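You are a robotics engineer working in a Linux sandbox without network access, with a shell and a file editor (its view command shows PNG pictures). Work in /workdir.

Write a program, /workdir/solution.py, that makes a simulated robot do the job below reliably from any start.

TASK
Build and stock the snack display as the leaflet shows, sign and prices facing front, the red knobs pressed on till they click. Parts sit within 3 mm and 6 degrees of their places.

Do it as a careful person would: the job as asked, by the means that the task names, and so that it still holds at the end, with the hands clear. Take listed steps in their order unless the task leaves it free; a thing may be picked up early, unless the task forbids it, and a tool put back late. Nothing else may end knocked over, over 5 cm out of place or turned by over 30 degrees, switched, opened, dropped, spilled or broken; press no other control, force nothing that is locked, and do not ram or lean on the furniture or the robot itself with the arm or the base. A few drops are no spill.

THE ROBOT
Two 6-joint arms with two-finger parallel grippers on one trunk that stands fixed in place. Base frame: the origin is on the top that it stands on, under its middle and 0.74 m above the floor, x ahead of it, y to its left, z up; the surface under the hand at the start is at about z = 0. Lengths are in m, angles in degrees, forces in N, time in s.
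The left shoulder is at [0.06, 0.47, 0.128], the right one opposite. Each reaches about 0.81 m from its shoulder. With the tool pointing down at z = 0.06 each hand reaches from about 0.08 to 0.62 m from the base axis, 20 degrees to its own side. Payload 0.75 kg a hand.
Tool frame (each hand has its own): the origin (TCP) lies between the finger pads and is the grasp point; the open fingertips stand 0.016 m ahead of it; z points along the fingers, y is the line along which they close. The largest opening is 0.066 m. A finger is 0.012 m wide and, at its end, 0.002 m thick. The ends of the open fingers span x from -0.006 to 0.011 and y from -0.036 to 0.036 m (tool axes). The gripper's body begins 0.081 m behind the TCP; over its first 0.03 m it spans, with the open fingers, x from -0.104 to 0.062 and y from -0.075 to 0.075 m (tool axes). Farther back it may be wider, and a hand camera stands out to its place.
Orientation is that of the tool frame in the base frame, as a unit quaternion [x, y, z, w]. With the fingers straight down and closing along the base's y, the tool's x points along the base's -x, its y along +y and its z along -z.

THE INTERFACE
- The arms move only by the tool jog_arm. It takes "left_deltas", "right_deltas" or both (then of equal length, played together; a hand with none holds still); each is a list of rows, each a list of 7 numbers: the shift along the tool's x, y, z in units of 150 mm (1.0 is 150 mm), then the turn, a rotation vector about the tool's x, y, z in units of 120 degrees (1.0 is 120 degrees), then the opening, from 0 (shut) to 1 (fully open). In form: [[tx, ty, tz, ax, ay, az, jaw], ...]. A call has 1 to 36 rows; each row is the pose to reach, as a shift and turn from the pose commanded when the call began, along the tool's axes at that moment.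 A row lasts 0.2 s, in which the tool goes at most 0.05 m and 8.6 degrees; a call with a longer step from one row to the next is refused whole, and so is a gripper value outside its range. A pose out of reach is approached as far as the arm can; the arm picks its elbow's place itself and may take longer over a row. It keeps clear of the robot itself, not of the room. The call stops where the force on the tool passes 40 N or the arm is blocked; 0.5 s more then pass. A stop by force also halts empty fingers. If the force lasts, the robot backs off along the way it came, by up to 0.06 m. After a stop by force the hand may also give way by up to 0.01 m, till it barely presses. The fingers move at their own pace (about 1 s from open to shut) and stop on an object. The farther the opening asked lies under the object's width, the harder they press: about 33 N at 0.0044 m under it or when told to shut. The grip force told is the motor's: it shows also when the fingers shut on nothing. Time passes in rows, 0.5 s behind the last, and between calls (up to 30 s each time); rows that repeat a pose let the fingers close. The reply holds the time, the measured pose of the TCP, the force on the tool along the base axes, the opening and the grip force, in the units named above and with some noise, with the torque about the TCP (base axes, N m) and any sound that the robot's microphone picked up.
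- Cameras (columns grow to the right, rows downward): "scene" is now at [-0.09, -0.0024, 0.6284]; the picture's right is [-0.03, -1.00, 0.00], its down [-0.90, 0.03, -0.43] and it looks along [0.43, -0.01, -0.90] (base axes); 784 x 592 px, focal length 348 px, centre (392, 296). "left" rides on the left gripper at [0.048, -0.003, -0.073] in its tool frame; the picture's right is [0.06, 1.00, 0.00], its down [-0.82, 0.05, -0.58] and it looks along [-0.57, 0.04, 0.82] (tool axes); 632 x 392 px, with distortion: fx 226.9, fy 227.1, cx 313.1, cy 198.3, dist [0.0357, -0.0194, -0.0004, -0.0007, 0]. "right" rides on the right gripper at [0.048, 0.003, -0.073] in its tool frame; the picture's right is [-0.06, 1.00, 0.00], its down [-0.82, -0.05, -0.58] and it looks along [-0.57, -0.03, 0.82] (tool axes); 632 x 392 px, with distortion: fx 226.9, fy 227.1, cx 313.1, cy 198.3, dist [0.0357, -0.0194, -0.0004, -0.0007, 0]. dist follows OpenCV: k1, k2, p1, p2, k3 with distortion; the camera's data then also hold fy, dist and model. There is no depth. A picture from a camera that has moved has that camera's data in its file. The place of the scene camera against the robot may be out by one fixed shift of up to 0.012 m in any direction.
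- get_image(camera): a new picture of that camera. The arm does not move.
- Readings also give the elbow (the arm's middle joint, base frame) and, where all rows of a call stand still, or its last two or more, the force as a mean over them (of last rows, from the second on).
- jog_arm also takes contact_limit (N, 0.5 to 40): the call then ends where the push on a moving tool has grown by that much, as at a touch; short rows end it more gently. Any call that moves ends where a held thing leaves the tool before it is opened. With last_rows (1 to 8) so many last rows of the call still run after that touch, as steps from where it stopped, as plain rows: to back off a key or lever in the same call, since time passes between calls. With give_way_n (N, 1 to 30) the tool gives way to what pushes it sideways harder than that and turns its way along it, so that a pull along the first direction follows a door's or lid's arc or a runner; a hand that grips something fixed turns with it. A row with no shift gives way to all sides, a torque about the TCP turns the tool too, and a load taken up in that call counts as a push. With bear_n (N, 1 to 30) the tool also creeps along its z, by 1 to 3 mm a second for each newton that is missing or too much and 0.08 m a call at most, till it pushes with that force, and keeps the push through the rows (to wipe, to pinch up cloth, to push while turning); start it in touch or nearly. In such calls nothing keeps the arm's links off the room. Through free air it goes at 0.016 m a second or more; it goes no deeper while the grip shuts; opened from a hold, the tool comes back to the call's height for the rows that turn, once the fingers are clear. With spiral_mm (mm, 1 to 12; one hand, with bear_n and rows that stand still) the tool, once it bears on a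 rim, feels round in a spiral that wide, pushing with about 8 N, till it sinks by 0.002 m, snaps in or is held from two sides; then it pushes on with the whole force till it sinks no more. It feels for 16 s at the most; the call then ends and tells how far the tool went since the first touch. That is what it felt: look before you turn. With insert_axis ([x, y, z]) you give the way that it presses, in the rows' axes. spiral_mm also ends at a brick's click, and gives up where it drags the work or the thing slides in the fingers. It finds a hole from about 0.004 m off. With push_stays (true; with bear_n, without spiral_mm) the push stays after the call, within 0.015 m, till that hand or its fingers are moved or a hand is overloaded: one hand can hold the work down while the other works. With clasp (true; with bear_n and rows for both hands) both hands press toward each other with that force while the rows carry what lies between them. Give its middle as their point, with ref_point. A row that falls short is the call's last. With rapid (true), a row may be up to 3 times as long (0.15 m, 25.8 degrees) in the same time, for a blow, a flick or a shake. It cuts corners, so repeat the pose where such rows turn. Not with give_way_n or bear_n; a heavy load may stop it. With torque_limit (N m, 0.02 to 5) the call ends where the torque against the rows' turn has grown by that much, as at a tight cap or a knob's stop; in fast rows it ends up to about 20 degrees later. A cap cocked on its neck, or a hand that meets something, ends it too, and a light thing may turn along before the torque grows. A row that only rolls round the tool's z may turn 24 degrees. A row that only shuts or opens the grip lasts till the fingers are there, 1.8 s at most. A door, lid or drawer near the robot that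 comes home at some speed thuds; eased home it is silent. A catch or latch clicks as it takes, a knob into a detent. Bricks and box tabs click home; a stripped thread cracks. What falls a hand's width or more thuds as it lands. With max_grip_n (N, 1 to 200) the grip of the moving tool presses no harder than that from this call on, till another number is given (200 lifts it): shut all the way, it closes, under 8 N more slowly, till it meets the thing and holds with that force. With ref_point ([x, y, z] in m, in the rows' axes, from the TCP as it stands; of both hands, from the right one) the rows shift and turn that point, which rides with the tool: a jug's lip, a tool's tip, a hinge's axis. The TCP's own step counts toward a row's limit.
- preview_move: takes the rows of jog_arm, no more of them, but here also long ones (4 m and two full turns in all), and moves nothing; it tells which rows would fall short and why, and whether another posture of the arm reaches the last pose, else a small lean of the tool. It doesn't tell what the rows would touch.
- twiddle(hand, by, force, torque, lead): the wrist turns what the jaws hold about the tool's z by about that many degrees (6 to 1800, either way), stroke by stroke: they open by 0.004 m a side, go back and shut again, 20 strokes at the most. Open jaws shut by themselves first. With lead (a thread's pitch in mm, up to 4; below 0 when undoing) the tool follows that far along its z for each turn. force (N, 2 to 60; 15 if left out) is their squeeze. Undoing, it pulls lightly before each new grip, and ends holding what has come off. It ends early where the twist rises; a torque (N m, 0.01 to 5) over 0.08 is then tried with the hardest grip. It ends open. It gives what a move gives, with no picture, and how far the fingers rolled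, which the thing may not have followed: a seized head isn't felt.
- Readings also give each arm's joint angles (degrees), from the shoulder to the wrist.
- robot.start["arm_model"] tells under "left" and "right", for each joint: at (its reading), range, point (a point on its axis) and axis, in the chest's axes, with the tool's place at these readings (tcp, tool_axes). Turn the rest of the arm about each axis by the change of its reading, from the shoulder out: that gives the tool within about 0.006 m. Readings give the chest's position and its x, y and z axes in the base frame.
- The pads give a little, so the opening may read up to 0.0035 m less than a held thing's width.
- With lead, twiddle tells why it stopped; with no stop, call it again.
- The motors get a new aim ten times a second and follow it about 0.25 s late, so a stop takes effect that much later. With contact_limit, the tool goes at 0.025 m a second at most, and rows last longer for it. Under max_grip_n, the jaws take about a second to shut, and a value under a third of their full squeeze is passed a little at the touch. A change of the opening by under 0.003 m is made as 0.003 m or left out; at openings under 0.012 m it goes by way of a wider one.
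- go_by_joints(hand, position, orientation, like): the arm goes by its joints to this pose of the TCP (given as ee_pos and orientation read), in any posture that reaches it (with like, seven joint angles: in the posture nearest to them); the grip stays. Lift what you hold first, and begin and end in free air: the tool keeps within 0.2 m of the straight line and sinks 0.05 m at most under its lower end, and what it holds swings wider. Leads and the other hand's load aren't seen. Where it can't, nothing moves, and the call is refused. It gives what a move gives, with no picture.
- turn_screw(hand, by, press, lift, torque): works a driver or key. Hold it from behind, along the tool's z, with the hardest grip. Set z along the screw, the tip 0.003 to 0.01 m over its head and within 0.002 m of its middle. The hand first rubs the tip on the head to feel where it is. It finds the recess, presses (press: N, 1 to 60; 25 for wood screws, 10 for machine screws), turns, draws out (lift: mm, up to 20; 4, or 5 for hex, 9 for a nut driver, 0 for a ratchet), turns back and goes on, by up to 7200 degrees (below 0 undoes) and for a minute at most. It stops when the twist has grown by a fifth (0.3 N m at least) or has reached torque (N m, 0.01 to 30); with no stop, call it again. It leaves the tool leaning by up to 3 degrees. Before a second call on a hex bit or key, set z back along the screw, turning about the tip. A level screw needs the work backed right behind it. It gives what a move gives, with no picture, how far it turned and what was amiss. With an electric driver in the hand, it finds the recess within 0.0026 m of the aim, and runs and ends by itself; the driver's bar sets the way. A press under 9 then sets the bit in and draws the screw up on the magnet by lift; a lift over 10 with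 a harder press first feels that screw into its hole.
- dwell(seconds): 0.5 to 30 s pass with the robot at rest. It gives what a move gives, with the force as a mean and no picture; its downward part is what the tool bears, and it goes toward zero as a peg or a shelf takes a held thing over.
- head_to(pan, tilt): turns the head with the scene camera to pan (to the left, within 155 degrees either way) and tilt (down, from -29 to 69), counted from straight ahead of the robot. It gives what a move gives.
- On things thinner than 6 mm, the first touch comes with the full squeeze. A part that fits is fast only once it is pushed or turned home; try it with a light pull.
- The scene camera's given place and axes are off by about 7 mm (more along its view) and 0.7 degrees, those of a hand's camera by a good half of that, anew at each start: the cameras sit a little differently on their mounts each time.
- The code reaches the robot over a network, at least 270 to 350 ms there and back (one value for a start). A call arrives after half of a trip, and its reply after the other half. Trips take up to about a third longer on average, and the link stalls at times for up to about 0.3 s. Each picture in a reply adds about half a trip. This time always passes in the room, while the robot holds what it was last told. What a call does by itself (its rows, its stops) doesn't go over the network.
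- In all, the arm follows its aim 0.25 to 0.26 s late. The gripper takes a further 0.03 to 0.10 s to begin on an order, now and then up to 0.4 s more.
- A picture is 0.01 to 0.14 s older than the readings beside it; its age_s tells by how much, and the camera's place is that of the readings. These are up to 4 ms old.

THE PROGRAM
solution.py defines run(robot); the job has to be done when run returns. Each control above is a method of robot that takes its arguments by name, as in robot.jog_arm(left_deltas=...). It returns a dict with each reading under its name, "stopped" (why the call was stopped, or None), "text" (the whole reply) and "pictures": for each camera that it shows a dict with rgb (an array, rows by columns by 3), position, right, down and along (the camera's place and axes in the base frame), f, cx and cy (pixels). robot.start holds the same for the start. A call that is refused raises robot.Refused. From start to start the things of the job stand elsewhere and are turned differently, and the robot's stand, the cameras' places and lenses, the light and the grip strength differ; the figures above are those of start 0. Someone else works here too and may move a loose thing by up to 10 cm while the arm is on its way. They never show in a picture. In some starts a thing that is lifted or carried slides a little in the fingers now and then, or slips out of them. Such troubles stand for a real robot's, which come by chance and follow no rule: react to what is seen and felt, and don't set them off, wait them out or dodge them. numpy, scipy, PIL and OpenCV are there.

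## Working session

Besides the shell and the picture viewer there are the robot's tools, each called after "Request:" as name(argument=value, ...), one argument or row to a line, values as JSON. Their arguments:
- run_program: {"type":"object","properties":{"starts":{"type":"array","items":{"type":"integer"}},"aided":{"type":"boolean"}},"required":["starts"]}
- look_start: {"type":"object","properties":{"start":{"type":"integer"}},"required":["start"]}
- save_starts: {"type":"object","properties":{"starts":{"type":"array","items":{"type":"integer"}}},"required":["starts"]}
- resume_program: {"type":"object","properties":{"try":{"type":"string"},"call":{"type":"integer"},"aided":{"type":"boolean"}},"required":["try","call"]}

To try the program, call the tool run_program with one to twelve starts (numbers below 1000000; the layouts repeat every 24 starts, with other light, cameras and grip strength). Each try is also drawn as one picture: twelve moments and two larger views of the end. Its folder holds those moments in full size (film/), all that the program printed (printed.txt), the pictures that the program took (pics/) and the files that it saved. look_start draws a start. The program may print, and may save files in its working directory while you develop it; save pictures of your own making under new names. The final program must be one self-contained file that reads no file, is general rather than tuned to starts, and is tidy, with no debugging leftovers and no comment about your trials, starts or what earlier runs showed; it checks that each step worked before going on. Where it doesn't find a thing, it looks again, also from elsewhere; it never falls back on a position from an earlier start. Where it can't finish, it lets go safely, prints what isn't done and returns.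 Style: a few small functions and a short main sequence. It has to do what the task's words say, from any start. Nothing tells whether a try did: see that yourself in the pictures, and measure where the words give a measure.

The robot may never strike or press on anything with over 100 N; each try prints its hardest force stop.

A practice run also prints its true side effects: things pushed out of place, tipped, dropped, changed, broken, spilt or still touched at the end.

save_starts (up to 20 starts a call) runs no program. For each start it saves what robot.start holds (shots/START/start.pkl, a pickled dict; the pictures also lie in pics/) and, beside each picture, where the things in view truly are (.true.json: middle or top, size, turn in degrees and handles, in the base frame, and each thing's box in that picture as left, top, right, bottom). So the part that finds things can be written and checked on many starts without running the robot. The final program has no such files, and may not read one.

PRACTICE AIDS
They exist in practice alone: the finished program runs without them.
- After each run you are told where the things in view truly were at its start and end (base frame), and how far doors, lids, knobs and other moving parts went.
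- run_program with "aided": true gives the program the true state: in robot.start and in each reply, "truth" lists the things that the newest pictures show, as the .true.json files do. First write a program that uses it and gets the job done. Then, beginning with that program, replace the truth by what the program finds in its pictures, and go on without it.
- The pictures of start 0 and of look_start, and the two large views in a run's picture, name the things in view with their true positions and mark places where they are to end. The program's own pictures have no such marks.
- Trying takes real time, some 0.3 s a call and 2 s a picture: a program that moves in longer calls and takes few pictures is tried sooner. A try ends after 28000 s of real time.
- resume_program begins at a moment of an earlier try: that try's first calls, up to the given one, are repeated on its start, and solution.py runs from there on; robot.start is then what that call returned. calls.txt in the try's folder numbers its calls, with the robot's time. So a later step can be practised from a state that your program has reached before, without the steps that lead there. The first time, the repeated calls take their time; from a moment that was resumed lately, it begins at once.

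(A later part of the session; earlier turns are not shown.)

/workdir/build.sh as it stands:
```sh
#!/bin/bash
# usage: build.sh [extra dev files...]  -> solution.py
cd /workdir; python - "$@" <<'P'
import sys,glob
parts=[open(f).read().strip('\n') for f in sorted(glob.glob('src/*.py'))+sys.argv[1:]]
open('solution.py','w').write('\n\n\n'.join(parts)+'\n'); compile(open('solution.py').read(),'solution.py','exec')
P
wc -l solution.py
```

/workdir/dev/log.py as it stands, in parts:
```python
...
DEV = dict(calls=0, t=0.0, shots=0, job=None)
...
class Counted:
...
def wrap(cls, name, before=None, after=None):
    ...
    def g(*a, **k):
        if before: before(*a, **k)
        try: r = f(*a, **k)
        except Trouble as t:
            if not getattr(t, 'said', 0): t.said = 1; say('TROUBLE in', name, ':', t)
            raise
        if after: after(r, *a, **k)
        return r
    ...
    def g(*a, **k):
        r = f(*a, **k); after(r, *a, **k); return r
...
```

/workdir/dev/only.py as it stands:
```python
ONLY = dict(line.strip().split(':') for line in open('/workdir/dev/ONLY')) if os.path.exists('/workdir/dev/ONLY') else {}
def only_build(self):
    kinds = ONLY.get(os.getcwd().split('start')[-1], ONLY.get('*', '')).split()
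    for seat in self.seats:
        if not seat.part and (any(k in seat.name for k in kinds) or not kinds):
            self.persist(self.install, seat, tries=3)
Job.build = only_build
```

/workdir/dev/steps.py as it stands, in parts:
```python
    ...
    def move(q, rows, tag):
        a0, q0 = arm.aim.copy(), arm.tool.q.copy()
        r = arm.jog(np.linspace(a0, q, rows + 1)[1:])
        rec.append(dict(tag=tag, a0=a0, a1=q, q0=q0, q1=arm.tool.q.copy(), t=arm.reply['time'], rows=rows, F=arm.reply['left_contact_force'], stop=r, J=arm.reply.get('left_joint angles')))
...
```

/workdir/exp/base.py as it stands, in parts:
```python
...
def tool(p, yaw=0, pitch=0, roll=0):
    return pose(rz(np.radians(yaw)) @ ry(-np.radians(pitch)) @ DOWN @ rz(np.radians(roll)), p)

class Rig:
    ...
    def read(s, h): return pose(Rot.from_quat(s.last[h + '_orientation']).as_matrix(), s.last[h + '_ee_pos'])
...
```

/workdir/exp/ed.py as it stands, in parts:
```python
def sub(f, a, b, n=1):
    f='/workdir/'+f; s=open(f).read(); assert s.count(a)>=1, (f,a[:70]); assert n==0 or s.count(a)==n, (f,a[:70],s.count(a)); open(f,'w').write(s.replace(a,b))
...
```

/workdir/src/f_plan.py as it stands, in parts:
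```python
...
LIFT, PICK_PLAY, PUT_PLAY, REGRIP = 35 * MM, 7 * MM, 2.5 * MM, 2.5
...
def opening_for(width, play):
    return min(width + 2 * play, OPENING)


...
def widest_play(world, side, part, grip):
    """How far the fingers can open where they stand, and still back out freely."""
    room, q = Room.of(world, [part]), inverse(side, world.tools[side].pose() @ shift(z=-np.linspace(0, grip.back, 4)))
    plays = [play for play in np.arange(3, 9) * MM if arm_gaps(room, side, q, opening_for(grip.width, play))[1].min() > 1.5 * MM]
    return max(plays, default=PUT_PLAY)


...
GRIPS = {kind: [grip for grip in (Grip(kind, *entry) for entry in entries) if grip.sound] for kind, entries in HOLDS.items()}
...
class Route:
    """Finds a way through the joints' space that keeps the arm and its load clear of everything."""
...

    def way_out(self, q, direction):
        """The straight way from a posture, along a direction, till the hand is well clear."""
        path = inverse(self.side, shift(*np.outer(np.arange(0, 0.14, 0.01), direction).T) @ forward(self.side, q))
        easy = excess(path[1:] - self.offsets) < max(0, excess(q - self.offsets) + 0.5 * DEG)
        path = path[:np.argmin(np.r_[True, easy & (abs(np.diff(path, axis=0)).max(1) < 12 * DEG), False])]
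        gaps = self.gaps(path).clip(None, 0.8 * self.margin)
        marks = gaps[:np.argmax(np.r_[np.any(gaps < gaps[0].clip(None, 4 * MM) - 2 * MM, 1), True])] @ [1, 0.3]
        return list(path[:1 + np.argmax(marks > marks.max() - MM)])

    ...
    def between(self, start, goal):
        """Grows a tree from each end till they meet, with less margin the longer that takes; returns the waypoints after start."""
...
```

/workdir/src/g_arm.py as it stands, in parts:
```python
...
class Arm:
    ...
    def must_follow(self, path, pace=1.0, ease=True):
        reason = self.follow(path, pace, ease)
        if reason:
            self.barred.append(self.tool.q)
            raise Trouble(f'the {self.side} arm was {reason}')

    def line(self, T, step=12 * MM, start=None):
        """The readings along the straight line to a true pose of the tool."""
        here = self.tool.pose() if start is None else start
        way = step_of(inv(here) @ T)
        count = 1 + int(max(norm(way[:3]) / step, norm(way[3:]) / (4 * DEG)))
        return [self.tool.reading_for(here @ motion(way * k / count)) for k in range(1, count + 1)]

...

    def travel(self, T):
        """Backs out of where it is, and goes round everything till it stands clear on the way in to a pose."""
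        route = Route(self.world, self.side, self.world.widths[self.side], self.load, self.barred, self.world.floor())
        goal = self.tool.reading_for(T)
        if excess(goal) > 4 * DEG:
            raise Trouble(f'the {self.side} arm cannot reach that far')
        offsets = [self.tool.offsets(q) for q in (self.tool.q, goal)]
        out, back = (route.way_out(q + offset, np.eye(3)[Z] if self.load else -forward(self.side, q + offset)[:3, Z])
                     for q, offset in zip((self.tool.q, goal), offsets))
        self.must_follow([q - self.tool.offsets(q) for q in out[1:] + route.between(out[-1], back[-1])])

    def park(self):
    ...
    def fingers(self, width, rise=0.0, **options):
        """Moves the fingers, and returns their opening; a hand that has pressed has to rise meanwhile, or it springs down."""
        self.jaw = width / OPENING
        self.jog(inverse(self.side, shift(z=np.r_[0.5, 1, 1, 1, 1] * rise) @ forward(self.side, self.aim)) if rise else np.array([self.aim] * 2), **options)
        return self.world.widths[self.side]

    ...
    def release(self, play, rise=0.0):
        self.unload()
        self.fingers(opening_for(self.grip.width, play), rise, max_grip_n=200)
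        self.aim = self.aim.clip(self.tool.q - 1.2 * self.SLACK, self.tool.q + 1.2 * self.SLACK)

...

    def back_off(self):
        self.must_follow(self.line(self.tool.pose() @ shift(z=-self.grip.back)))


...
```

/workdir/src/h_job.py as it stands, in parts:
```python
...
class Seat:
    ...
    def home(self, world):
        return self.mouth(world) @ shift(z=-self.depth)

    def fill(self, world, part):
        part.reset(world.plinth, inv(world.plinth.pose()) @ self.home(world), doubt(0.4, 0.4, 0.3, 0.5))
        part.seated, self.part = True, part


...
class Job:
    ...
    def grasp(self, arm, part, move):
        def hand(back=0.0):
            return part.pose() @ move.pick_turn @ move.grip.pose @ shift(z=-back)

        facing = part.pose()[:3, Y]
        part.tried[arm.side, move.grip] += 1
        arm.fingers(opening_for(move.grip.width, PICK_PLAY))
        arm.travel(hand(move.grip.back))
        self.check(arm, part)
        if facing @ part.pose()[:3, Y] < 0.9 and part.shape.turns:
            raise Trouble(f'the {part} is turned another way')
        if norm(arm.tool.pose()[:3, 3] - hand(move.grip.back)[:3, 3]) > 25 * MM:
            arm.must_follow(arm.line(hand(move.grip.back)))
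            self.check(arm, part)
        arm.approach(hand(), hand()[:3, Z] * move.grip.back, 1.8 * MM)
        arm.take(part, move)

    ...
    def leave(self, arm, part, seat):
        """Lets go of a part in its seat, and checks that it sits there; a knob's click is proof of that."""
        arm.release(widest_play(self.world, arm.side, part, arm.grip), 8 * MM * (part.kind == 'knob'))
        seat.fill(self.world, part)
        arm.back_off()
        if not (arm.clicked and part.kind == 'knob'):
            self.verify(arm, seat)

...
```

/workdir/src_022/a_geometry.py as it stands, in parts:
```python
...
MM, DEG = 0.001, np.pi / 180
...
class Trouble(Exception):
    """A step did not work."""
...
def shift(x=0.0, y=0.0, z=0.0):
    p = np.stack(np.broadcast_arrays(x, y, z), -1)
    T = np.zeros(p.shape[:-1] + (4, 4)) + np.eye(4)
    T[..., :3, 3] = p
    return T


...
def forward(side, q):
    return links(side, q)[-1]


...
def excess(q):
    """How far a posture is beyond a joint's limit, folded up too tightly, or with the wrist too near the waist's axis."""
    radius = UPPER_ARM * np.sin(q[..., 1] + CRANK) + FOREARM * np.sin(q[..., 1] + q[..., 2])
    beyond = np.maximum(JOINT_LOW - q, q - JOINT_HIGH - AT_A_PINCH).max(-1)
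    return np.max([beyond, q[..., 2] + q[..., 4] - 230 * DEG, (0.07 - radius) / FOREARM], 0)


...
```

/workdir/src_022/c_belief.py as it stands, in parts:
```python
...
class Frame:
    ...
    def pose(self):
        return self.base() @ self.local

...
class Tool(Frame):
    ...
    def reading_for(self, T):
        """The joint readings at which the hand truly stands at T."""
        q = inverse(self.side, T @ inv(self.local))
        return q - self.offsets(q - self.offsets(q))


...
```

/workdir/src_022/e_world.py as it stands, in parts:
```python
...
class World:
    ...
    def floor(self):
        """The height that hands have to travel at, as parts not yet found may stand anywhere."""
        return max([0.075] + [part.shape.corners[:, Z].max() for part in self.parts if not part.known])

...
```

```bash
cd /workdir && awk '/===== right knob/,/===== right riser/' runs/022_start42/log.txt | cut -c1-220 | head -70; echo ------; head -40 runs/024_start42/log.txt | cut -c1-220; ls runs/022_start42 | grep state | head -12
```

```text
 152  355.9 ===== right knob
 152  355.9 glance
 153  355.9    look
 153  355.9 pick knob [142. 247.  16.] left w27@-2,20 lean-50 cost2.0
 154  359.1    grip 41.0 -> 42.8 0.1 tool moved [-0.3 -0.1  0.1]
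 156  366.7    look knob:ok(e0.77 p0.48 s0 n50 d0.3/0.0)
 158  371.1    look knob:ok(e0.58 p0.31 s3 n90 d1.6/0.1)
 160  376.6    approached [ 0.5  0.7  0.5  0.1  0.2 -0.1] in 2
 161  378.4    grip 0.0 -> 24.8 24.7 tool moved [-0.  -0.1  0.1]
 163  380.6    look knob:ok(e0.62 p0.39 s3 n103 d1.0/2.3)
 163  380.6    in hand [ 0.5  0.3  1.4  0.4 -2.5  0. ]
 163  380.6 insert [ 2.7 -2.7  9.  16.8 16.8  0. ]
 165  389.5    look plinth:unseen knob:ok(e0.60 p0.56 s1 n106 d0.4/1.5) mast:ok(e0.46 p0.96 s1 n54 d1.0/0.2)
 165  389.5    probed [0.8, 21.1, 21.1, 19.7, 18.8, -0.4] F [-4.3, 8.1, -3.5] came over
 166  393.7    probed [1.4, -2.3, 6.7, 23.2, 1.0, 0.2] F [-2.7, 4.2, -0.9] lined up False
 168  395.6    look plinth:unseen knob:ok(e0.60 p0.51 s2 n107 d0.5/1.6) mast:ok(e0.59 p0.11 s0 n27 d0.1/0.1)
 168  395.6    probed [-0.8, -4.6, 7.5, 25.3, -1.1, -0.3] F [-2.2, 3.4, -2.0] lined up True
 170  398.6    look plinth:unseen knob:ok(e0.60 p0.42 s1 n107 d0.2/0.8) mast:unseen
 170  398.6    roll [-0.2,-2.7,13.9]
 170  398.6    probed [-0.4, -3.6, 13.8, 20.5, -1.6, -0.3] F [-2.4, 6.4, -1.2] rolled False
 172  402.3    look plinth:unseen knob:ok(e0.61 p0.48 s0 n107 d0.1/0.3) mast:okW(e0.68 p0.08 s1 n32 d1.7/0.3)
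 172  402.3    probed [-1.7, -3.9, 8.7, 24.2, -0.5, 0.1] F [-3.1, 5.8, -1.9] lined up True
 177  409.9    look plinth:unseen knob:ok(e0.61 p0.49 s0 n107 d0.2/0.1) mast:unseen
 177  409.9    roll [0.4,-2.8,6.1] [0.1,-1.1,2.6] [0.4,-0.5,0.5] [0.4,-0.3,1.0]
 177  409.9    probed [0.6, -0.5, 1.8, 5.9, -0.6, 0.2] F [-5.8, 7.1, 0.6] rolled False
 178  414.3    probed [4.6, -2.9, 7.9, 16.6, 17.7, -0.4] F [5.3, -11.1, 3.0] lined up False
 180  416.0    look plinth:unseen knob:ok(e0.55 p0.54 s0 n107 d0.2/0.1) mast:okW(e0.74 p0.11 s1 n28 d2.4/0.3)
 180  416.0    probed [2.1, -4.6, 6.8, 16.6, 16.5, 0.4] F [4.8, -11.5, 3.2] lined up False
 182  419.4    look plinth:unseen knob:ok(e0.60 p0.55 s0 n107 d0.1/0.2) mast:ok(e0.54 p0.96 s4 n44 d0.4/0.2)
 182  419.4    probed [1.2, -1.9, 18.9, 17.1, 16.1, -0.0] F [2.5, -5.4, 2.6] lined up False
 184  422.8    look plinth:unseen knob:ok(e0.61 p0.53 s0 n107 d0.1/0.1) mast:okW(e0.71 p0.20 s1 n23 d1.9/0.2)
 184  422.8    probed [2.8, -4.9, 5.3, 17.2, 16.8, 0.1] F [4.7, -8.1, 3.3] lined up False
 190  431.9    look plinth:unseen knob:ok(e0.60 p0.53 s0 n107 d0.2/0.2) mast:unseen
 190  431.9    roll [2.6,-0.9,2.6] [0.2,0.4,0.0] [-1.8,0.1,-4.6] [-1.3,0.2,-6.2] [-0.6,-0.6,-6.9]
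 190  431.9    probed [-1.6, -0.3, -5.8, -0.1, -0.4, -0.1] F [6.3, -8.3, 4.9] rolled True
 191  435.3    probed [-0.3, 0.7, -7.0, 1.4, -2.1, -0.5] F [4.2, -6.4, 10.1] pressed 14
 192  437.7    probed [1.0, -0.1, -7.4, 2.9, -4.1, -0.6] F [4.0, -4.4, 16.5] pressed 20
 193  439.9    reply {'heard': 'snap'}
 193  439.9    probed [3.2, -1.6, -16.8, 3.9, -5.1, -0.9] F [3.3, -4.2, 21.1] pressed 26
 194  444.8    probed [1.0, -3.0, -16.9, 1.8, -2.9, -0.6] F [-3.6, 4.0, 5.0] pressed 1
 194  444.8 leave; in hand [ 1.4  0.4  1.4  0.5 -6.6  0. ]
 195  446.3    grip 43.0 -> 43.6 0.3 tool moved [  0.2  -0.5 -10.6]
 196  448.6 ===== left riser
 196  448.6 glance
 197  448.6    look mast:NO(e0.31 p0.69 s0 n33 d0.3/0.1)
 197  448.6 pick riser [287. 219.  27.] left w28@1,33 lean30 cost0.7
 198  452.2    grip 42.0 -> 43.6 0.0 tool moved [ 0.6 -0.1  1.4]
 200  457.5    look riser:ok(e0.76 p0.83 s1 n100 d0.7/0.1)
 202  460.9    look riser:ok(e0.71 p0.99 s1 n121 d0.8/0.1)
 203  464.5    approached [ 0.5 -0.2 -1.2 -0.  -0.1  0.1] in 1
 204  466.2    grip 0.0 -> 26.3 24.8 tool moved [ 0.1  0.3 -0.1]
 206  468.3    look riser:ok(e0.65 p0.72 s3 n119 d1.8/1.0)
 206  468.3    in hand [-1.5  0.3 -2.4  0.1  1.1 -0. ]
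 206  468.3 insert [ -0.9  -0.9   5.3  10.5 -10.5   0. ]
 209  480.9    look plinth:ok(e0.89 p0.84 s6 n230 d1.9/0.3) riser:ok(e0.82 p0.23 s0 n119 d0.3/0.2)
 209  480.9    probed [43.3, 1.4, 44.1, 11.7, -11.4, -0.0] F [2.8, -2.4, 1.0] came over
 210  484.9    probed [-2.8, -3.7, 13.0, 10.4, -10.7, 0.2] F [-1.7, 4.5, -1.4] lined up False
 212  486.7    look plinth:ok(e0.97 p0.96 s2 n148 d0.8/0.2) mast:NO(e0.22 p0.08 s10 n147 d1.0/0.2) riser:ok(e0.80 p0.41 s0 n119 d0.2/0.1)
 212  486.7    probed [-0.7, -1.8, 3.3, 10.2, -10.9, -0.1] F [-2.5, 4.2, -0.5] lined up True
 218  494.7    look plinth:ok(e0.96 p1.00 s1 n141 d0.4/0.2) mast:NO(e0.50 p0.04 s11 n141 d1.3/0.2) riser:ok(e0.73 p0.24 s0 n119 d0.1/0.1)
 218  494.7    roll [-0.8,-0.6,2.8] [-0.0,-0.4,-0.8] [0.6,-0.0,-3.2] [0.4,0.0,-5.9] [0.3,0.3,-9.1]
 218  494.7    probed [-0.1, 0.0, -9.4, -0.0, 0.0, 0.2] F [-3.9, 4.9, -0.5] rolled True
 220  497.5    look plinth:ok(e0.96 p0.95 s1 n133 d0.3/0.0) mast:NO(e0.44 p0.03 s10 n142 d1.2/0.2) riser:ok(e0.72 p0.24 s0 n119 d0.1/0.1)
 220  497.5    probed [-0.8, 0.7, -14.8, 0.7, 0.1, -0.2] F [0.2, -2.4, 1.2] sunk True
 220  497.5 leave; in hand [-1.3  0.2 -2.3 -0.   0.9 -0. ]
 221  500.6    grip 44.0 -> 44.3 0.0 tool moved [-0.2 -0.1 -1.2]
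 223  502.9    look plinth:ok(e0.94 p0.95 s2 n284 d0.7/0.1) mast:NO(e0.41 p0.17 s4 n113 d0.7/0.1) riser:ok(e0.79 p0.69 s0 n129 d0.7/0.3)
 223  502.9    sits [-0.5  0.4 -0.2 -0.1  0.2 -0. ] True
 223  502.9 ===== right riser
------
 196    0.0 ===== left riser
 196    0.0 glance
 197    0.0    look mast:NO(e0.31 p0.68 s0 n33 d0.3/0.1)
 197    0.0    sits [  0.  -17.2  -1.3   7.3   0.1   0.1] False
 197    0.0    LEANS [  0.  -17.2  -1.3   7.3   0.1   0.1]
 198  451.9    grip 20.0 -> 31.3 24.8 tool moved [-2.8 -3.   2.2]
 199  456.3    reply {'stopped': 'stopped in row 16 (left hand): the held thing left the tool; the commanded pose is now the measured one', 'stopped in row 16 (left hand)'
 199  456.3 TROUBLE in must_follow : the left arm was stopped in row 16 (left hand): the held thing left the tool; the commanded pose is now the measured one
 199  456.3 recover
 199  456.3 glance
 200  456.3    look header:NO(e0.26 p0.41 s0 n130 d0.3/0.1) mast:NO(e0.37 p0.79 s0 n28 d0.1/0.1) mast:NO(e0.34 p0.71 s0 n30 d0.1/0.0)
 201  463.7 glance
 202  463.7    look header:NO(e0.26 p0.41 s0 n130 d0.3/0.1) mast:NO(e0.36 p0.78 s0 n29 d0.3/0.1) mast:NO(e0.37 p0.71 s0 n30 d0.1/0.0)
 202  463.7 ===== left riser
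 202  463.7 glance
 203  463.7    look header:NO(e0.25 p0.41 s0 n130 d0.4/0.1) mast:NO(e0.36 p0.78 s0 n29 d0.2/0.1) mast:NO(e0.36 p0.70 s0 n30 d0.1/0.0)
 203  463.7 pick riser [287. 219.  27.] left w28@1,33 lean30 cost0.7
 204  468.6    grip 42.0 -> 41.8 0.0 tool moved [ 0.  -0.   0.1]
 206  471.5    look riser:ok(e0.75 p0.86 s1 n104 d0.7/0.1)
 208  474.7    look riser:ok(e0.75 p0.92 s1 n122 d0.7/0.0)
 210  480.3    approached [ 0.5  0.3  0.  -0.   0.1  0. ] in 2
 211  482.0    grip 0.0 -> 26.6 25.1 tool moved [0.3 0.1 0.2]
 213  484.1    look riser:ok(e0.67 p0.71 s2 n119 d1.4/1.0)
 213  484.1    in hand [-0.6  0.1 -1.5 -0.2  0.9 -0. ]
 213  484.1 insert [ -0.9  -0.9   5.3  10.5 -10.5   0. ]
 215  492.9    look plinth:ok(e0.89 p0.86 s12 n279 d3.1/0.6) mast:NO(e0.42 p0.24 s5 n134 d0.7/0.4) riser:ok(e0.79 p0.29 s0 n119 d0.0/0.1)
 215  492.9    probed [-3.9, -46.8, 43.8, 12.3, -11.1, 0.2] F [0.7, -0.6, 0.0] came over
 216  496.7    probed [-0.2, -0.5, 13.6, 10.4, -10.5, 0.1] F [-2.2, 5.2, -0.2] lined up False
 218  498.3    look plinth:ok(e0.92 p0.68 s1 n147 d0.7/0.2) mast:NO(e0.39 p0.09 s5 n152 d0.6/0.4) riser:ok(e0.81 p0.25 s0 n119 d0.2/0.1)
 218  498.3    probed [-1.8, -1.6, 4.6, 10.1, -10.8, 0.0] F [-2.8, 4.1, -0.7] lined up True
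 224  506.1    look plinth:ok(e0.95 p0.97 s1 n148 d0.4/0.1) mast:NO(e0.38 p0.06 s22 n141 d0.6/0.9) riser:ok(e0.77 p0.24 s0 n119 d0.3/0.2)
 224  506.1    roll [-0.9,-0.8,1.7] [0.8,0.1,0.1] [0.4,-0.6,-2.8] [0.9,0.3,-5.1] [0.3,-0.0,-7.8]
 224  506.1    probed [-0.1, -0.2, -7.7, -0.2, -0.2, -0.4] F [-2.1, 4.6, 0.1] rolled True
 226  508.8    look plinth:ok(e0.95 p0.92 s1 n142 d0.4/0.1) mast:NO(e0.34 p0.03 s18 n140 d0.4/0.8) riser:ok(e0.75 p0.22 s0 n119 d0.1/0.1)
 226  508.8    probed [-0.5, 0.4, -14.1, -0.1, 0.2, -0.7] F [0.7, -2.3, 1.1] sunk True
 226  508.8 leave; in hand [-0.3 -0.1 -1.1 -0.4  0.8 -0. ]
 227  511.6    grip 44.0 -> 44.6 0.1 tool moved [ 0.6  0.5 -2. ]
 229  513.9    look plinth:ok(e0.92 p0.95 s2 n286 d0.6/0.1) mast:NO(e0.17 p0.15 s0 n111 d0.3/0.0) riser:ok(e0.77 p0.67 s0 n121 d0.8/0.5)
 229  513.9    sits [-0.6  0.4 -0.3 -0.2  0.4 -0. ] True
 229  513.9 ===== right riser
state0021.pkl
state0029.pkl
state0057.pkl
state0093.pkl
state0125.pkl
state0152.pkl
state0196.pkl
state0223.pkl
state0254.pkl
state0310.pkl
state0338.pkl
state0376.pkl
```

```bash
cd /workdir && for r in runs/022_start*; do echo "$r: $(awk '/===== (left|right) knob/{k=1} /===== left riser/{k=0} k&&/pick /{print $NF, $(NF-1), $(NF-2),$(NF-3)} k&&/grip 4|grip 3|grip 2/&&l{print "rel", $(NF-2),$(NF-1),$NF; l=0} k&&/leave/{l=1}' $r/log.txt | tr '\n' '|')"; done | cut -c1-330
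```

```text
runs/022_start36: cost1.0 lean-10 w27@-1,21 left|rel 0.3 -0.9 -3.6]|cost1.5 lean-30 w27@-1,21 left|rel 0.8 -0.1 -0.1]|
runs/022_start37: cost1.8 lean-40 w27@-2,21 left|rel [-0. -0.2 -0.1]|cost1.4 lean-20 w27@-1,21 left|rel 0.2 -0.2 0.2]|
runs/022_start38: cost1.1 lean-30 w27@-1,21 left|rel 0.2 -9. ]|cost3.4 lean-50 w27@-2,20 left|cost4.5 lean-50 w27@-2,20 left|] 0. [0.25 to|cost0.8 lean-20 w27@-1,21 right|rel 1.3 0.4 -8.1]|
runs/022_start39: cost0.9 lean-10 w27@-1,21 left|rel [-0. -1. -3.4]|cost2.1 lean-40 w27@-2,21 left|rel 0.2 -0.5 -7.4]|
runs/022_start40: cost1.3 lean-30 w27@-1,21 left|rel 0.3 -6. ]|cost3.6 lean-50 w27@-2,20 right|rel 0. -0.3 -0.2]|
runs/022_start41: cost1.9 lean-30 w27@-1,21 left|rel [-1. -1.2 -5.4]|cost2.9 lean-40 w27@-2,21 left|rel 0.1 -0.1 -10.4]|
runs/022_start42: cost0.9 lean-20 w27@-1,21 left|rel 1.1 0.3 -5.1]|cost2.0 lean-50 w27@-2,20 left|rel 0.2 -0.5 -10.6]|
runs/022_start43: cost1.2 lean-20 w27@-1,21 left|rel 0.2 0.1 -6.7]|cost2.5 lean-50 w27@-2,20 left|was it where not|cost4.2 lean-40 w27@-2,21 left|rel 0.2 -0.5 -9.1]|
runs/022_start44: cost1.4 lean-20 w27@-1,21 left|was it where not|cost1.4 lean-20 w27@-1,21 left|rel [-0. -0.3 0.1]|cost2.0 lean0 w27@0,21 left|rel [-0.1 -0.3 -0.3]|
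runs/022_start45: cost1.1 lean-20 w27@-1,21 left|rel [0.1 0.1 0.1]|cost2.0 lean-40 w27@-2,21 left|rel 0.3 -0.3 -11.2]|
runs/022_start46: cost2.4 lean-50 w27@-2,20 left|rel 0.2 -0.6 -10.6]|cost2.1 lean-40 w27@-2,21 left|rel 1.9 0.4 -9.3]|
runs/022_start47: cost1.3 lean-20 w27@-1,21 left|rel 0.1 -0.7 -6.6]|cost2.0 lean-40 w27@-2,21 left|cost2.7 lean-50 w27@-2,20 left|rel -0.1 -0.4 -14.4]|
```

```bash
cd /workdir && cat exp/ed.py && python - <<'P'
exec(open('/workdir/exp/ed.py').read())
sub(G, '''    def travel(self, T):
        """Backs out of where it is, and goes round everything till it stands clear on the way in to a pose."""
        route = Route(self.world, self.side, self.world.widths[self.side], self.load, self.barred, self.world.floor())
        goal = self.tool.reading_for(T)
        if excess(goal) > 4 * DEG:
            raise Trouble(f'the {self.side} arm cannot reach that far')
        offsets = [self.tool.offsets(q) for q in (self.tool.q, goal)]
        out, back = (route.way_out(q + offset, np.eye(3)[Z] if self.load else -forward(self.side, q + offset)[:3, Z])
                     for q, offset in zip((self.tool.q, goal), offsets))
        self.must_follow([q - self.tool.offsets(q) for q in out[1:] + route.between(out[-1], back[-1])])
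''', '''    def route(self):
        return Route(self.world, self.side, self.world.widths[self.side], self.load, self.barred, self.world.floor())

    def travel(self, T):
        """Backs out of where it is, and goes round everything till it stands clear on the way in to a pose."""
        route, goal = self.route(), self.tool.reading_for(T)
        if excess(goal) > 4 * DEG:
            raise Trouble(f'the {self.side} arm cannot reach that far')
        out, back = (route.way_out(q + self.tool.offsets(q)) for q in (self.tool.q, goal))
        self.must_follow([q - self.tool.offsets(q) for q in out[1:] + route.between(out[-1], back[-1])])

    def spread(self, width):
        """Sets the opening of the empty fingers, once they are well clear of everything."""
        before = self.world.widths[self.side]
        if out := self.route().way_out(self.tool.q + self.tool.offsets(self.tool.q))[1:]:
            self.must_follow([q - self.tool.offsets(q) for q in out])
        if self.fingers(width) > width + 5 * MM:
            self.fingers(before)
            raise Trouble(f'the {self.side} fingers have caught on something')
''')
sub(G, '''    def back_off(self):
        self.must_follow(self.line(self.tool.pose() @ shift(z=-self.grip.back)))
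''', '''    def back_off(self, rise=0.0):
        lifted = shift(z=rise) @ self.tool.pose()
        self.must_follow(self.line(lifted) * bool(rise) + self.line(lifted @ shift(z=-self.grip.back), start=lifted))
''')
sub(F, '''    def way_out(self, q, direction):
        """The straight way from a posture, along a direction, till the hand is well clear."""
''', '''    def way_out(self, q):
        """The straight way from a posture till the hand is well clear: upward with a load, else back along the fingers."""
        direction = -forward(self.side, q)[:3, Z] if self.cargo is None else np.eye(3)[Z]
''')
sub(H, '''        arm.fingers(opening_for(move.grip.width, PICK_PLAY))
''', '''        arm.spread(opening_for(move.grip.width, PICK_PLAY))
''')
sub(H, '''        arm.release(widest_play(self.world, arm.side, part, arm.grip), 8 * MM * (part.kind == 'knob'))
        seat.fill(self.world, part)
        arm.back_off()
        if not (arm.clicked and part.kind == 'knob'):
''', '''        pressed, level = part.kind == 'knob', (seat.home(self.world) @ arm.grip.pose)[Z, 3]
        arm.release(widest_play(self.world, arm.side, part, arm.grip), 8 * MM * pressed)
        seat.fill(self.world, part)
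        arm.back_off(max(0, level + 10 * MM - arm.tool.pose()[Z, 3]) * pressed)
        if not (arm.clicked and pressed):
''')
P
grep -n "way_out" src/*.py exp/*.py dev/*.py | cut -c1-150; echo "022_start42 152" > dev/RESUME; echo "*:knob riser" > dev/ONLY; ./build.sh dev/log.py dev/only.py; grep -n "^ *15[0-3]\b" runs/022_start42/calls.txt | cut -c1-150
```

```text
def sub(f, a, b, n=1):
    f='/workdir/'+f; s=open(f).read(); assert s.count(a)>=1, (f,a[:70]); assert n==0 or s.count(a)==n, (f,a[:70],s.count(a)); open(f,'w').write(s.replace(a,b))
A,B,C,V,W,F,G,H=['src/'+n+'.py' for n in 'a_geometry b_parts c_belief d_vision e_world f_plan g_arm h_job'.split()]
src/f_plan.py:345:    def way_out(self, q):
src/g_arm.py:101:        out, back = (route.way_out(q + self.tool.offsets(q)) for q in (self.tool.q, goal))
src/g_arm.py:107:        if out := self.route().way_out(self.tool.q + self.tool.offsets(self.tool.q))[1:]:
2222 solution.py
150:150 351.9 s jog_arm
151:151 353.6 s jog_arm
152:152 355.9 s jog_arm
153:153 356.3 s get_image
```

```bash
cd /workdir && cat > dev/steep.py <<'P'
GRIPS['knob'] = [g for g in GRIPS['knob'] if abs(np.arctan2(g.pose[2, 0], -g.pose[2, 2]) / DEG + 50) < 1]
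P
./build.sh dev/log.py dev/only.py dev/steep.py
```

```text
2225 solution.py
```

Request:
resume_program(
  try="022_start42",
  call=152,
)

```text
start 42: the program ran to its end; ended at 631 s after 139 calls; force stops 0; side effects: none; picture: runs/025_start42/film.png
truly, at the start (base frame, m): display plinth middle [0.38, 0.043, 0.018], turned -90.0 degrees; riser middle [0.289, 0.216, 0.027], turned 118.0 degrees; bag shelf middle [0.588, 0.192, 0.012], turned -106.0 degrees; pink mini bag middle [0.29, -0.183, 0.04], turned 26.0 degrees; green mini bag middle [0.057, -0.323, 0.04], turned -136.0 degrees; blue mini bag middle [0.368, -0.214, 0.04], turned 24.0 degrees; sign mast middle [0.485, -0.171, 0.104], turned -91.0 degrees; riser middle [0.105, 0.151, 0.027], turned -104.0 degrees; bag shelf middle [0.293, 0.576, 0.012], turned -12.0 degrees; pink mini bag middle [0.369, -0.289, 0.04], turned -87.0 degrees; green mini bag middle [0.197, 0.108, 0.04], turned -96.0 degrees; blue mini bag middle [0.468, -0.295, 0.04], turned 172.0 degrees; sign mast middle [0.435, -0.232, 0.104], turned -63.0 degrees; header sign middle [0.417, 0.344, 0.028], turned -153.0 degrees; pink price tag middle [0.362, -0.433, 0.016], turned 10.0 degrees; green price tag middle [0.21, -0.357, 0.016], turned 32.0 degrees
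truly, at the end (base frame, m): display plinth middle [0.38, 0.043, 0.018], turned -90.0 degrees; riser middle [0.404, 0.151, 0.049], turned -40.0 degrees; bag shelf middle [0.588, 0.192, 0.012], turned -106.0 degrees; pink mini bag middle [0.29, -0.183, 0.04], turned 26.0 degrees; green mini bag middle [0.057, -0.323, 0.04], turned -136.0 degrees; blue mini bag middle [0.368, -0.214, 0.04], turned 24.0 degrees; sign mast middle [0.459, -0.055, 0.114], turned 34.0 degrees; riser middle [0.404, -0.065, 0.049], turned 29.0 degrees; bag shelf middle [0.293, 0.576, 0.012], turned -12.0 degrees; pink mini bag middle [0.369, -0.289, 0.04], turned -87.0 degrees; green mini bag middle [0.197, 0.108, 0.04], turned -96.0 degrees; blue mini bag middle [0.468, -0.295, 0.04], turned 172.0 degrees; sign mast middle [0.459, 0.141, 0.114], turned -84.0 degrees; header sign middle [0.459, 0.042, 0.178], turned -90.0 degrees; pink price tag middle [0.362, -0.433, 0.016], turned 10.0 degrees; green price tag middle [0.21, -0.357, 0.016], turned 32.0 degrees
Not in place: lower shelf, upper shelf, upper green bag, upper pink bag, upper blue bag, lower green bag, lower pink bag, lower blue bag, pink tag, green tag, blue tag
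```

```bash
cd /workdir && awk '/===== right knob/,/===== right riser/' runs/025_start42/log.txt | grep -v look | cut -c1-160 | head -50; echo "022_start42 223" > dev/RESUME; echo "*:riser" > dev/ONLY; ./build.sh dev/log.py dev/only.py
```

```text
 152    0.0 ===== right knob
 152    0.0 glance
 153    0.0    sits [ 0.5  0.5 -0.9  0.4  0.1  0.3] True
 153    0.0 pick knob [142. 247.  16.] left w27@-2,20 lean-50 cost5.0
 155  361.0    grip 41.0 -> 42.8 0.0 tool moved [0.  0.  0.2]
 160  374.2    approached [-1.2  0.  -0.9 -0.2  0.3 -0.1] in 1
 161  375.8    grip 0.0 -> 24.8 24.7 tool moved [ 0.1 -0.2  0.2]
 163  378.0    in hand [ 1.9  0.2 -0.4  0.4 -7.3  0. ]
 163  378.0 insert [ 0.  -3.7  9.  24.   0.   0. ]
 166  390.1    probed [-1.6, -0.0, 14.2, 26.6, 1.1, -0.1] F [0.5, 0.7, 0.2] came over
 167  393.6    probed [0.7, -4.7, 9.4, 23.8, 0.5, -0.2] F [-2.4, 5.2, -2.1] lined up True
 169  395.3    probed [-1.9, -3.9, 7.1, 23.8, -0.1, 0.4] F [-2.5, 5.4, -1.3] lined up False
 171  398.8    probed [-1.2, -3.9, 10.8, 24.0, 0.2, -0.1] F [-1.9, 6.1, -2.6] lined up True
 173  402.0    roll [0.8,-4.5,11.8]
 173  402.0    probed [0.3, -5.0, 11.3, 19.7, -0.7, -0.0] F [-3.7, 6.3, -2.5] rolled False
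 175  405.7    probed [-1.6, -4.0, 4.6, 24.0, 0.1, -0.0] F [-3.3, 5.8, -2.3] lined up False
 177  408.8    probed [0.3, -5.4, 11.8, 23.8, -0.3, 0.2] F [-3.9, 6.0, -1.6] lined up False
 179  412.1    probed [-1.0, -4.9, 4.3, 23.7, 0.1, -0.1] F [-3.5, 4.6, -3.0] lined up False
 181  415.2    roll [-0.8,-3.3,11.1]
 181  415.2    probed [-0.6, -3.9, 10.8, 19.7, -0.7, 0.4] F [-3.3, 6.3, -3.1] rolled False
 182  420.4    probed [-5.5, 2.6, 17.0, -0.3, -24.0, -0.4] F [-3.0, 3.8, -0.6] lined up False
 184  422.2    probed [-2.9, 2.1, 10.0, -0.1, -24.5, -0.2] F [-5.1, 4.8, -0.9] lined up False
 186  425.6    probed [-3.2, -1.4, 3.7, -0.1, -23.4, 0.2] F [-3.7, 4.0, -1.7] lined up False
 188  428.7    probed [-5.7, -1.6, 7.8, -0.2, -24.1, -0.3] F [-4.0, 4.1, -2.4] lined up False
 190  431.8    roll [-2.9,0.7,11.1]
 190  431.8    probed [-2.7, 0.4, 11.5, 0.7, -20.0, 0.3] F [-4.9, 5.3, -2.0] rolled False
 192  435.4    probed [-4.4, -1.5, 8.1, -0.1, -23.8, -0.1] F [-3.8, 4.3, -1.3] lined up True
 197  443.3    roll [-3.2,0.3,8.2] [-1.0,-0.6,2.0] [-0.2,-0.2,1.3] [-0.8,-0.2,1.1]
 197  443.3    probed [-0.5, -1.0, 1.2, 0.9, -6.2, -0.1] F [-5.0, 7.1, 0.1] rolled False
 198  448.6    probed [4.1, -3.7, 6.0, 16.6, 17.5, -0.5] F [6.1, -11.1, 3.9] lined up False
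 200  450.4    probed [2.8, -5.8, 7.0, 16.7, 16.8, -0.0] F [3.7, -7.1, 0.8] lined up False
 202  453.9    probed [3.0, -2.2, 16.0, 17.2, 16.2, 0.3] F [3.4, -8.1, 3.3] lined up False
 204  457.2    probed [3.2, -2.8, 1.5, 16.8, 17.2, 0.0] F [5.2, -9.9, 2.9] lined up False
 209  464.8    roll [0.7,-1.0,8.0] [0.1,-0.7,3.1] [-0.9,0.2,2.0] [-0.7,-0.1,1.5]
 209  464.8    probed [-0.9, -1.4, 1.8, 3.9, 3.0, -0.1] F [3.9, -6.8, 3.9] rolled False
 211  468.8    probed [1.7, -5.6, 10.4, 17.2, 16.3, 0.1] F [4.4, -9.7, 3.0] lined up False
 213  472.2    probed [2.5, -2.9, 5.5, 16.5, 16.9, -0.3] F [5.7, -12.2, 3.2] lined up False
 215  475.5    probed [2.1, -4.3, 9.7, 16.9, 16.8, -0.2] F [5.0, -11.7, 3.1] lined up True
 221  484.8    roll [0.4,-2.0,6.8] [0.9,-0.2,2.8] [-0.6,0.9,-0.8] [-1.2,2.8,-4.8] [-1.0,1.5,-6.7]
 221  484.8    probed [-1.0, -0.4, -6.9, -0.1, -0.3, -0.4] F [6.4, -9.2, 3.4] rolled True
 222  488.2    probed [0.6, 0.3, -8.2, 1.5, -2.2, -0.9] F [5.2, -5.5, 10.1] pressed 14
 223  490.3    probed [2.0, -0.2, -8.4, 3.1, -4.2, -1.1] F [3.4, -5.1, 16.8] pressed 20
 224  492.4    reply {'heard': 'snap'}
 224  492.4    probed [4.5, -1.7, -12.5, 4.4, -5.9, -1.4] F [4.0, -4.8, 23.3] pressed 26
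 225  497.3    probed [2.3, -2.6, -13.2, 2.0, -3.3, -0.9] F [-4.3, 5.9, 4.0] pressed 1
 225  497.3 leave; in hand [ 1.9  0.2 -0.6  0.1 -6.7 -0. ]
 226  499.2    grip 43.0 -> 42.8 0.0 tool moved [-0.4  0.7 -8.7]
 227  502.0 ===== left riser
 227  502.0 glance
 228  502.0    sits [-0.3 -0.2 -2.1 -0.3  0.2 -0.2] True
2222 solution.py
```

Request:
resume_program(
  try="022_start42",
  call=223,
)

```text
start 42: the program ran to its end; ended at 594 s after 43 calls; force stops 0; side effects: none; picture: runs/026_start42/film.png
truly, at the start (base frame, m): display plinth middle [0.38, 0.043, 0.018], turned -90.0 degrees; riser middle [0.289, 0.216, 0.027], turned 118.0 degrees; bag shelf middle [0.588, 0.192, 0.012], turned -106.0 degrees; pink mini bag middle [0.29, -0.183, 0.04], turned 26.0 degrees; green mini bag middle [0.057, -0.323, 0.04], turned -136.0 degrees; blue mini bag middle [0.368, -0.214, 0.04], turned 24.0 degrees; sign mast middle [0.485, -0.171, 0.104], turned -91.0 degrees; riser middle [0.105, 0.151, 0.027], turned -104.0 degrees; bag shelf middle [0.293, 0.576, 0.012], turned -12.0 degrees; pink mini bag middle [0.369, -0.289, 0.04], turned -87.0 degrees; green mini bag middle [0.197, 0.108, 0.04], turned -96.0 degrees; blue mini bag middle [0.468, -0.295, 0.04], turned 172.0 degrees; sign mast middle [0.435, -0.232, 0.104], turned -63.0 degrees; header sign middle [0.417, 0.344, 0.028], turned -153.0 degrees; pink price tag middle [0.362, -0.433, 0.016], turned 10.0 degrees; green price tag middle [0.21, -0.357, 0.016], turned 32.0 degrees
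truly, at the end (base frame, m): display plinth middle [0.38, 0.043, 0.018], turned -90.0 degrees; riser middle [0.405, 0.151, 0.049], turned -40.0 degrees; bag shelf middle [0.588, 0.192, 0.012], turned -106.0 degrees; pink mini bag middle [0.29, -0.183, 0.04], turned 26.0 degrees; green mini bag middle [0.057, -0.323, 0.04], turned -136.0 degrees; blue mini bag middle [0.368, -0.214, 0.04], turned 24.0 degrees; sign mast middle [0.459, -0.055, 0.114], turned 30.0 degrees; riser middle [0.404, -0.065, 0.049], turned 31.0 degrees; bag shelf middle [0.293, 0.576, 0.012], turned -12.0 degrees; pink mini bag middle [0.369, -0.289, 0.04], turned -87.0 degrees; green mini bag middle [0.197, 0.108, 0.04], turned -96.0 degrees; blue mini bag middle [0.468, -0.295, 0.04], turned 172.0 degrees; sign mast middle [0.459, 0.141, 0.114], turned -84.0 degrees; header sign middle [0.458, 0.043, 0.178], turned -90.0 degrees; pink price tag middle [0.362, -0.433, 0.016], turned 10.0 degrees; green price tag middle [0.21, -0.357, 0.016], turned 32.0 degrees
Not in place: lower shelf, upper shelf, upper green bag, upper pink bag, upper blue bag, lower green bag, lower pink bag, lower blue bag, pink tag, green tag, blue tag
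```

```bash
cd /workdir && cat src/a_geometry.py | sed -n 60,142p; sed -n '/^class Tool/,/^class Part/p' src/c_belief.py; python - <<'P'
import re,ast
for l in open('/workdir/runs/025_start42/replies.txt'):
    n=int(l.split()[0][1:])
    if 165<=n<=182:
        d=ast.literal_eval(l[l.index('} {')+2:]); print(n,l[l.index('{'):l.index('} {')+1],d['left_ee_pos'],d['left_joint angles'],d['left_contact_force'])
P
```

```text
def motion(step):
    """The pose reached by a shift and a rotation vector."""
    T = shift(*np.moveaxis(step[..., :3], -1, 0))
    T[..., :3, :3] = Rotation.from_rotvec(step[..., 3:]).as_matrix()
    return T


def step_of(T):
    return np.concatenate([T[..., :3, 3], Rotation.from_matrix(T[..., :3, :3]).as_rotvec()], -1)


def adjoint(T):
    """Takes a small motion from the axes of T into the axes that T is given in."""
    R = T[:3, :3]
    return np.block([[R, np.cross(T[:3, 3], R.T).T], [np.zeros((3, 3)), R]])


def norm(v):
    return np.linalg.norm(v, axis=-1)


def unit(v):
    return v / (norm(v)[..., None] + 1e-12)


# ---------------------------------------------------------------- the arms

SIDES = {'left': 1.0, 'right': -1.0}
UPPER_ARM, CRANK, FOREARM, HAND = np.hypot(0.3, 0.06), np.arctan2(0.06, 0.3), 0.3, 0.1998
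JOINT_AXES = (Z, Y, Y, Z, Y, Z)
JOINT_LOW = np.array([-55, -60, 26, -168, 12, -172]) * DEG
JOINT_HIGH = np.array([74.5, 66, 146, 168, 118, 172]) * DEG
AT_A_PINCH = np.array([0, 0, 14, 0, 0, 0]) * DEG
OPENING = 0.066


def shoulder(side):
    return np.array([0.06, 0.47 * SIDES[side], 0.128])


def links(side, q):
    """The frames of the six joints and of the tool."""
    offsets = (shoulder(side), (0, 0, 0), (0.06, 0, 0.3), (0, 0, FOREARM), (0, 0, 0), (0, 0, 0))
    frames = [np.eye(4)]
    for k, (offset, axis) in enumerate(zip(offsets, JOINT_AXES)):
        frames.append(frames[-1] @ shift(*offset) @ spin(axis, q[..., k] * (-SIDES[side] if axis == Z else 1)))
    return frames[1:] + [frames[-1] @ shift(z=HAND)]


def forward(side, q):
    return links(side, q)[-1]


def inverse(side, T):
    """The joint angles for tool poses; beyond the arm's length, those of the stretched arm."""
    wrist = T[..., :3, 3] - HAND * T[..., :3, Z] - shoulder(side)
    heading = np.arctan2(wrist[..., Y], wrist[..., X])
    cosine = np.clip((norm(wrist) ** 2 - UPPER_ARM ** 2 - FOREARM ** 2) / (2 * UPPER_ARM * FOREARM), -1, 1)
    elbow = np.arccos(cosine)
    lift = np.arctan2(norm(wrist[..., :2]), wrist[..., Z]) - np.arctan2(FOREARM * np.sin(elbow), UPPER_ARM + FOREARM * cosine)
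    M = spin(Y, -lift - elbow) @ spin(Z, -heading) @ T
    mirror = -SIDES[side]
    return np.stack([mirror * heading, lift - CRANK, elbow + CRANK, mirror * np.arctan2(M[..., Y, Z], M[..., X, Z]),
                     np.arccos(np.clip(M[..., Z, Z], -1, 1)), mirror * np.arctan2(M[..., Z, Y], -M[..., Z, X])], -1)


def joint_motions(side, q):
    """Column k: the motion, in base axes, of all that joint k carries."""
    return np.stack([adjoint(frame)[:, 3 + axis] * (-SIDES[side] if axis == Z else 1)
                     for frame, axis in zip(links(side, q), JOINT_AXES)], 1)


def excess(q):
    """How far a posture is beyond a joint's limit, folded up too tightly, or with the wrist too near the waist's axis."""
    radius = UPPER_ARM * np.sin(q[..., 1] + CRANK) + FOREARM * np.sin(q[..., 1] + q[..., 2])
    beyond = np.maximum(JOINT_LOW - q, q - JOINT_HIGH - AT_A_PINCH).max(-1)
    return np.max([beyond, q[..., 2] + q[..., 4] - 230 * DEG, (0.07 - radius) / FOREARM], 0)


def within_limits(q):
    return excess(q) < 0


class Tool(Frame):
    """The true pose of a hand: each joint is off by a constant and sags with its load; a small rest changes with posture."""

    REST = doubt(0.6, 0.6, 0.2, 0.2)

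    def __init__(self, belief, side, q):
        self.side, self.q, self.faults = side, q, np.zeros(12)
        super().__init__(belief, None, np.eye(4), self.REST)
        self.fault_slots = slice(belief.used, belief.used + 12)
        belief.used += 12
        belief.cov[self.fault_slots, self.fault_slots] = np.diag(np.square(np.r_[1, 1, 1, 1.8, 1.8, 1.8, 0, 0.15, 0.2, 0.5, 0.5, 0] * DEG))

    def influence(self, q):
        frames, motions = links(self.side, q), joint_motions(self.side, q)
        weights = [(6, frames[2]), (6, frames[4]), (5, frames[5] @ shift(z=0.1))]
        load = sum(newtons * np.r_[0, 0, -1, np.cross(T[:3, 3], [0, 0, -1])] @ motions * (np.arange(6) < carriers)
                   for (newtons, T), carriers in zip(weights, (2, 3, 6)))
        return np.c_[np.eye(6), np.diag(load)]

    def offsets(self, q):
        return self.influence(q) @ self.faults

    def base(self):
        return forward(self.side, self.q + self.offsets(self.q))

    def inherited(self):
        rows = np.zeros((6, Filter.SIZE))
        rows[:, self.fault_slots] = joint_motions(self.side, self.q) @ self.influence(self.q)
        return rows

    def correct(self, errors):
        super().correct(errors)
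        self.faults = self.faults + errors[self.fault_slots]

    def move_to(self, q):
        share = np.exp(-norm(q - self.q) / (50 * DEG))
        self.q, self.local = q, motion(share * step_of(self.local))
        self.fade(share)
        self.loosen((1 - share ** 2) * self.REST)

    def reading_for(self, T):
        """The joint readings at which the hand truly stands at T."""
        q = inverse(self.side, T @ inv(self.local))
        return q - self.offsets(q - self.offsets(q))


class Part(Frame):
165 {'left_deltas': 3} [0.4494, -0.0485, 0.2528] [60.2, 26.2, 0.0, 68.9, -46.4, 33.7, 40.3] [0.5, 0.7, 0.2]
167 {'left_deltas': 4} [0.445, -0.0501, 0.2488] [60.2, 26.2, 0.0, 68.6, -42.3, 34.1, 38.6] [-2.4, 5.2, -2.1]
168 {'left_deltas': 4} [0.4464, -0.0491, 0.2465] [60.1, 26.2, 0.0, 69.2, -43.1, 33.8, 39.8] [-2.5, 5.4, -1.3]
170 {'left_deltas': 4} [0.4466, -0.05, 0.2519] [60.1, 26.2, 0.0, 68.4, -42.7, 34.0, 38.9] [-1.9, 6.1, -2.6]
172 {'left_deltas': 3} [0.447, -0.0516, 0.254] [59.2, 26.8, 0.0, 65.2, -33.5, 36.1, 32.4] [-3.7, 6.3, -2.5]
174 {'left_deltas': 5} [0.4468, -0.0499, 0.2454] [60.1, 26.4, 0.0, 69.3, -43.8, 33.3, 40.0] [-3.3, 5.8, -2.3]
176 {'left_deltas': 4} [0.4451, -0.0517, 0.2518] [60.3, 26.4, 0.0, 68.1, -42.7, 34.1, 39.2] [-3.9, 6.0, -1.6]
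178 {'left_deltas': 4} [0.4464, -0.0503, 0.2451] [60.1, 26.4, 0.0, 69.3, -43.6, 33.2, 39.9] [-3.5, 4.6, -3.0]
180 {'left_deltas': 3} [0.4485, -0.0505, 0.2529] [59.1, 26.9, 0.0, 65.4, -34.4, 36.1, 33.5] [-3.3, 6.3, -3.1]
182 {'left_deltas': 12} [0.4658, -0.0339, 0.2636] [49.0, 22.6, 0.0, 73.1, 19.4, 21.8, 4.4] [-3.0, 3.8, -0.6]
```

```bash
cd /workdir && rm -f dev/RESUME dev/ONLY && cat >> dev/log.py <<'P'


def keep_follow(arm, path, *a, **k): DEV['f0'] = (arm.tool.q.copy(), arm.aim.copy(), np.array(path).reshape(-1, 6)[-4:].copy())
def kept_follow(r, arm, path, *a, **k):
    with open('follows.pkl', 'ab') as f: pickle.dump((DEV['calls'], arm.side, str(arm.load), a, k, *DEV['f0'], arm.tool.q.copy(), arm.aim.copy(), r), f)
wrap(Arm, 'follow', keep_follow, kept_follow)
P
./build.sh dev/log.py && rm -rf src_027 && cp -r src src_027
```

```text
2219 solution.py
```

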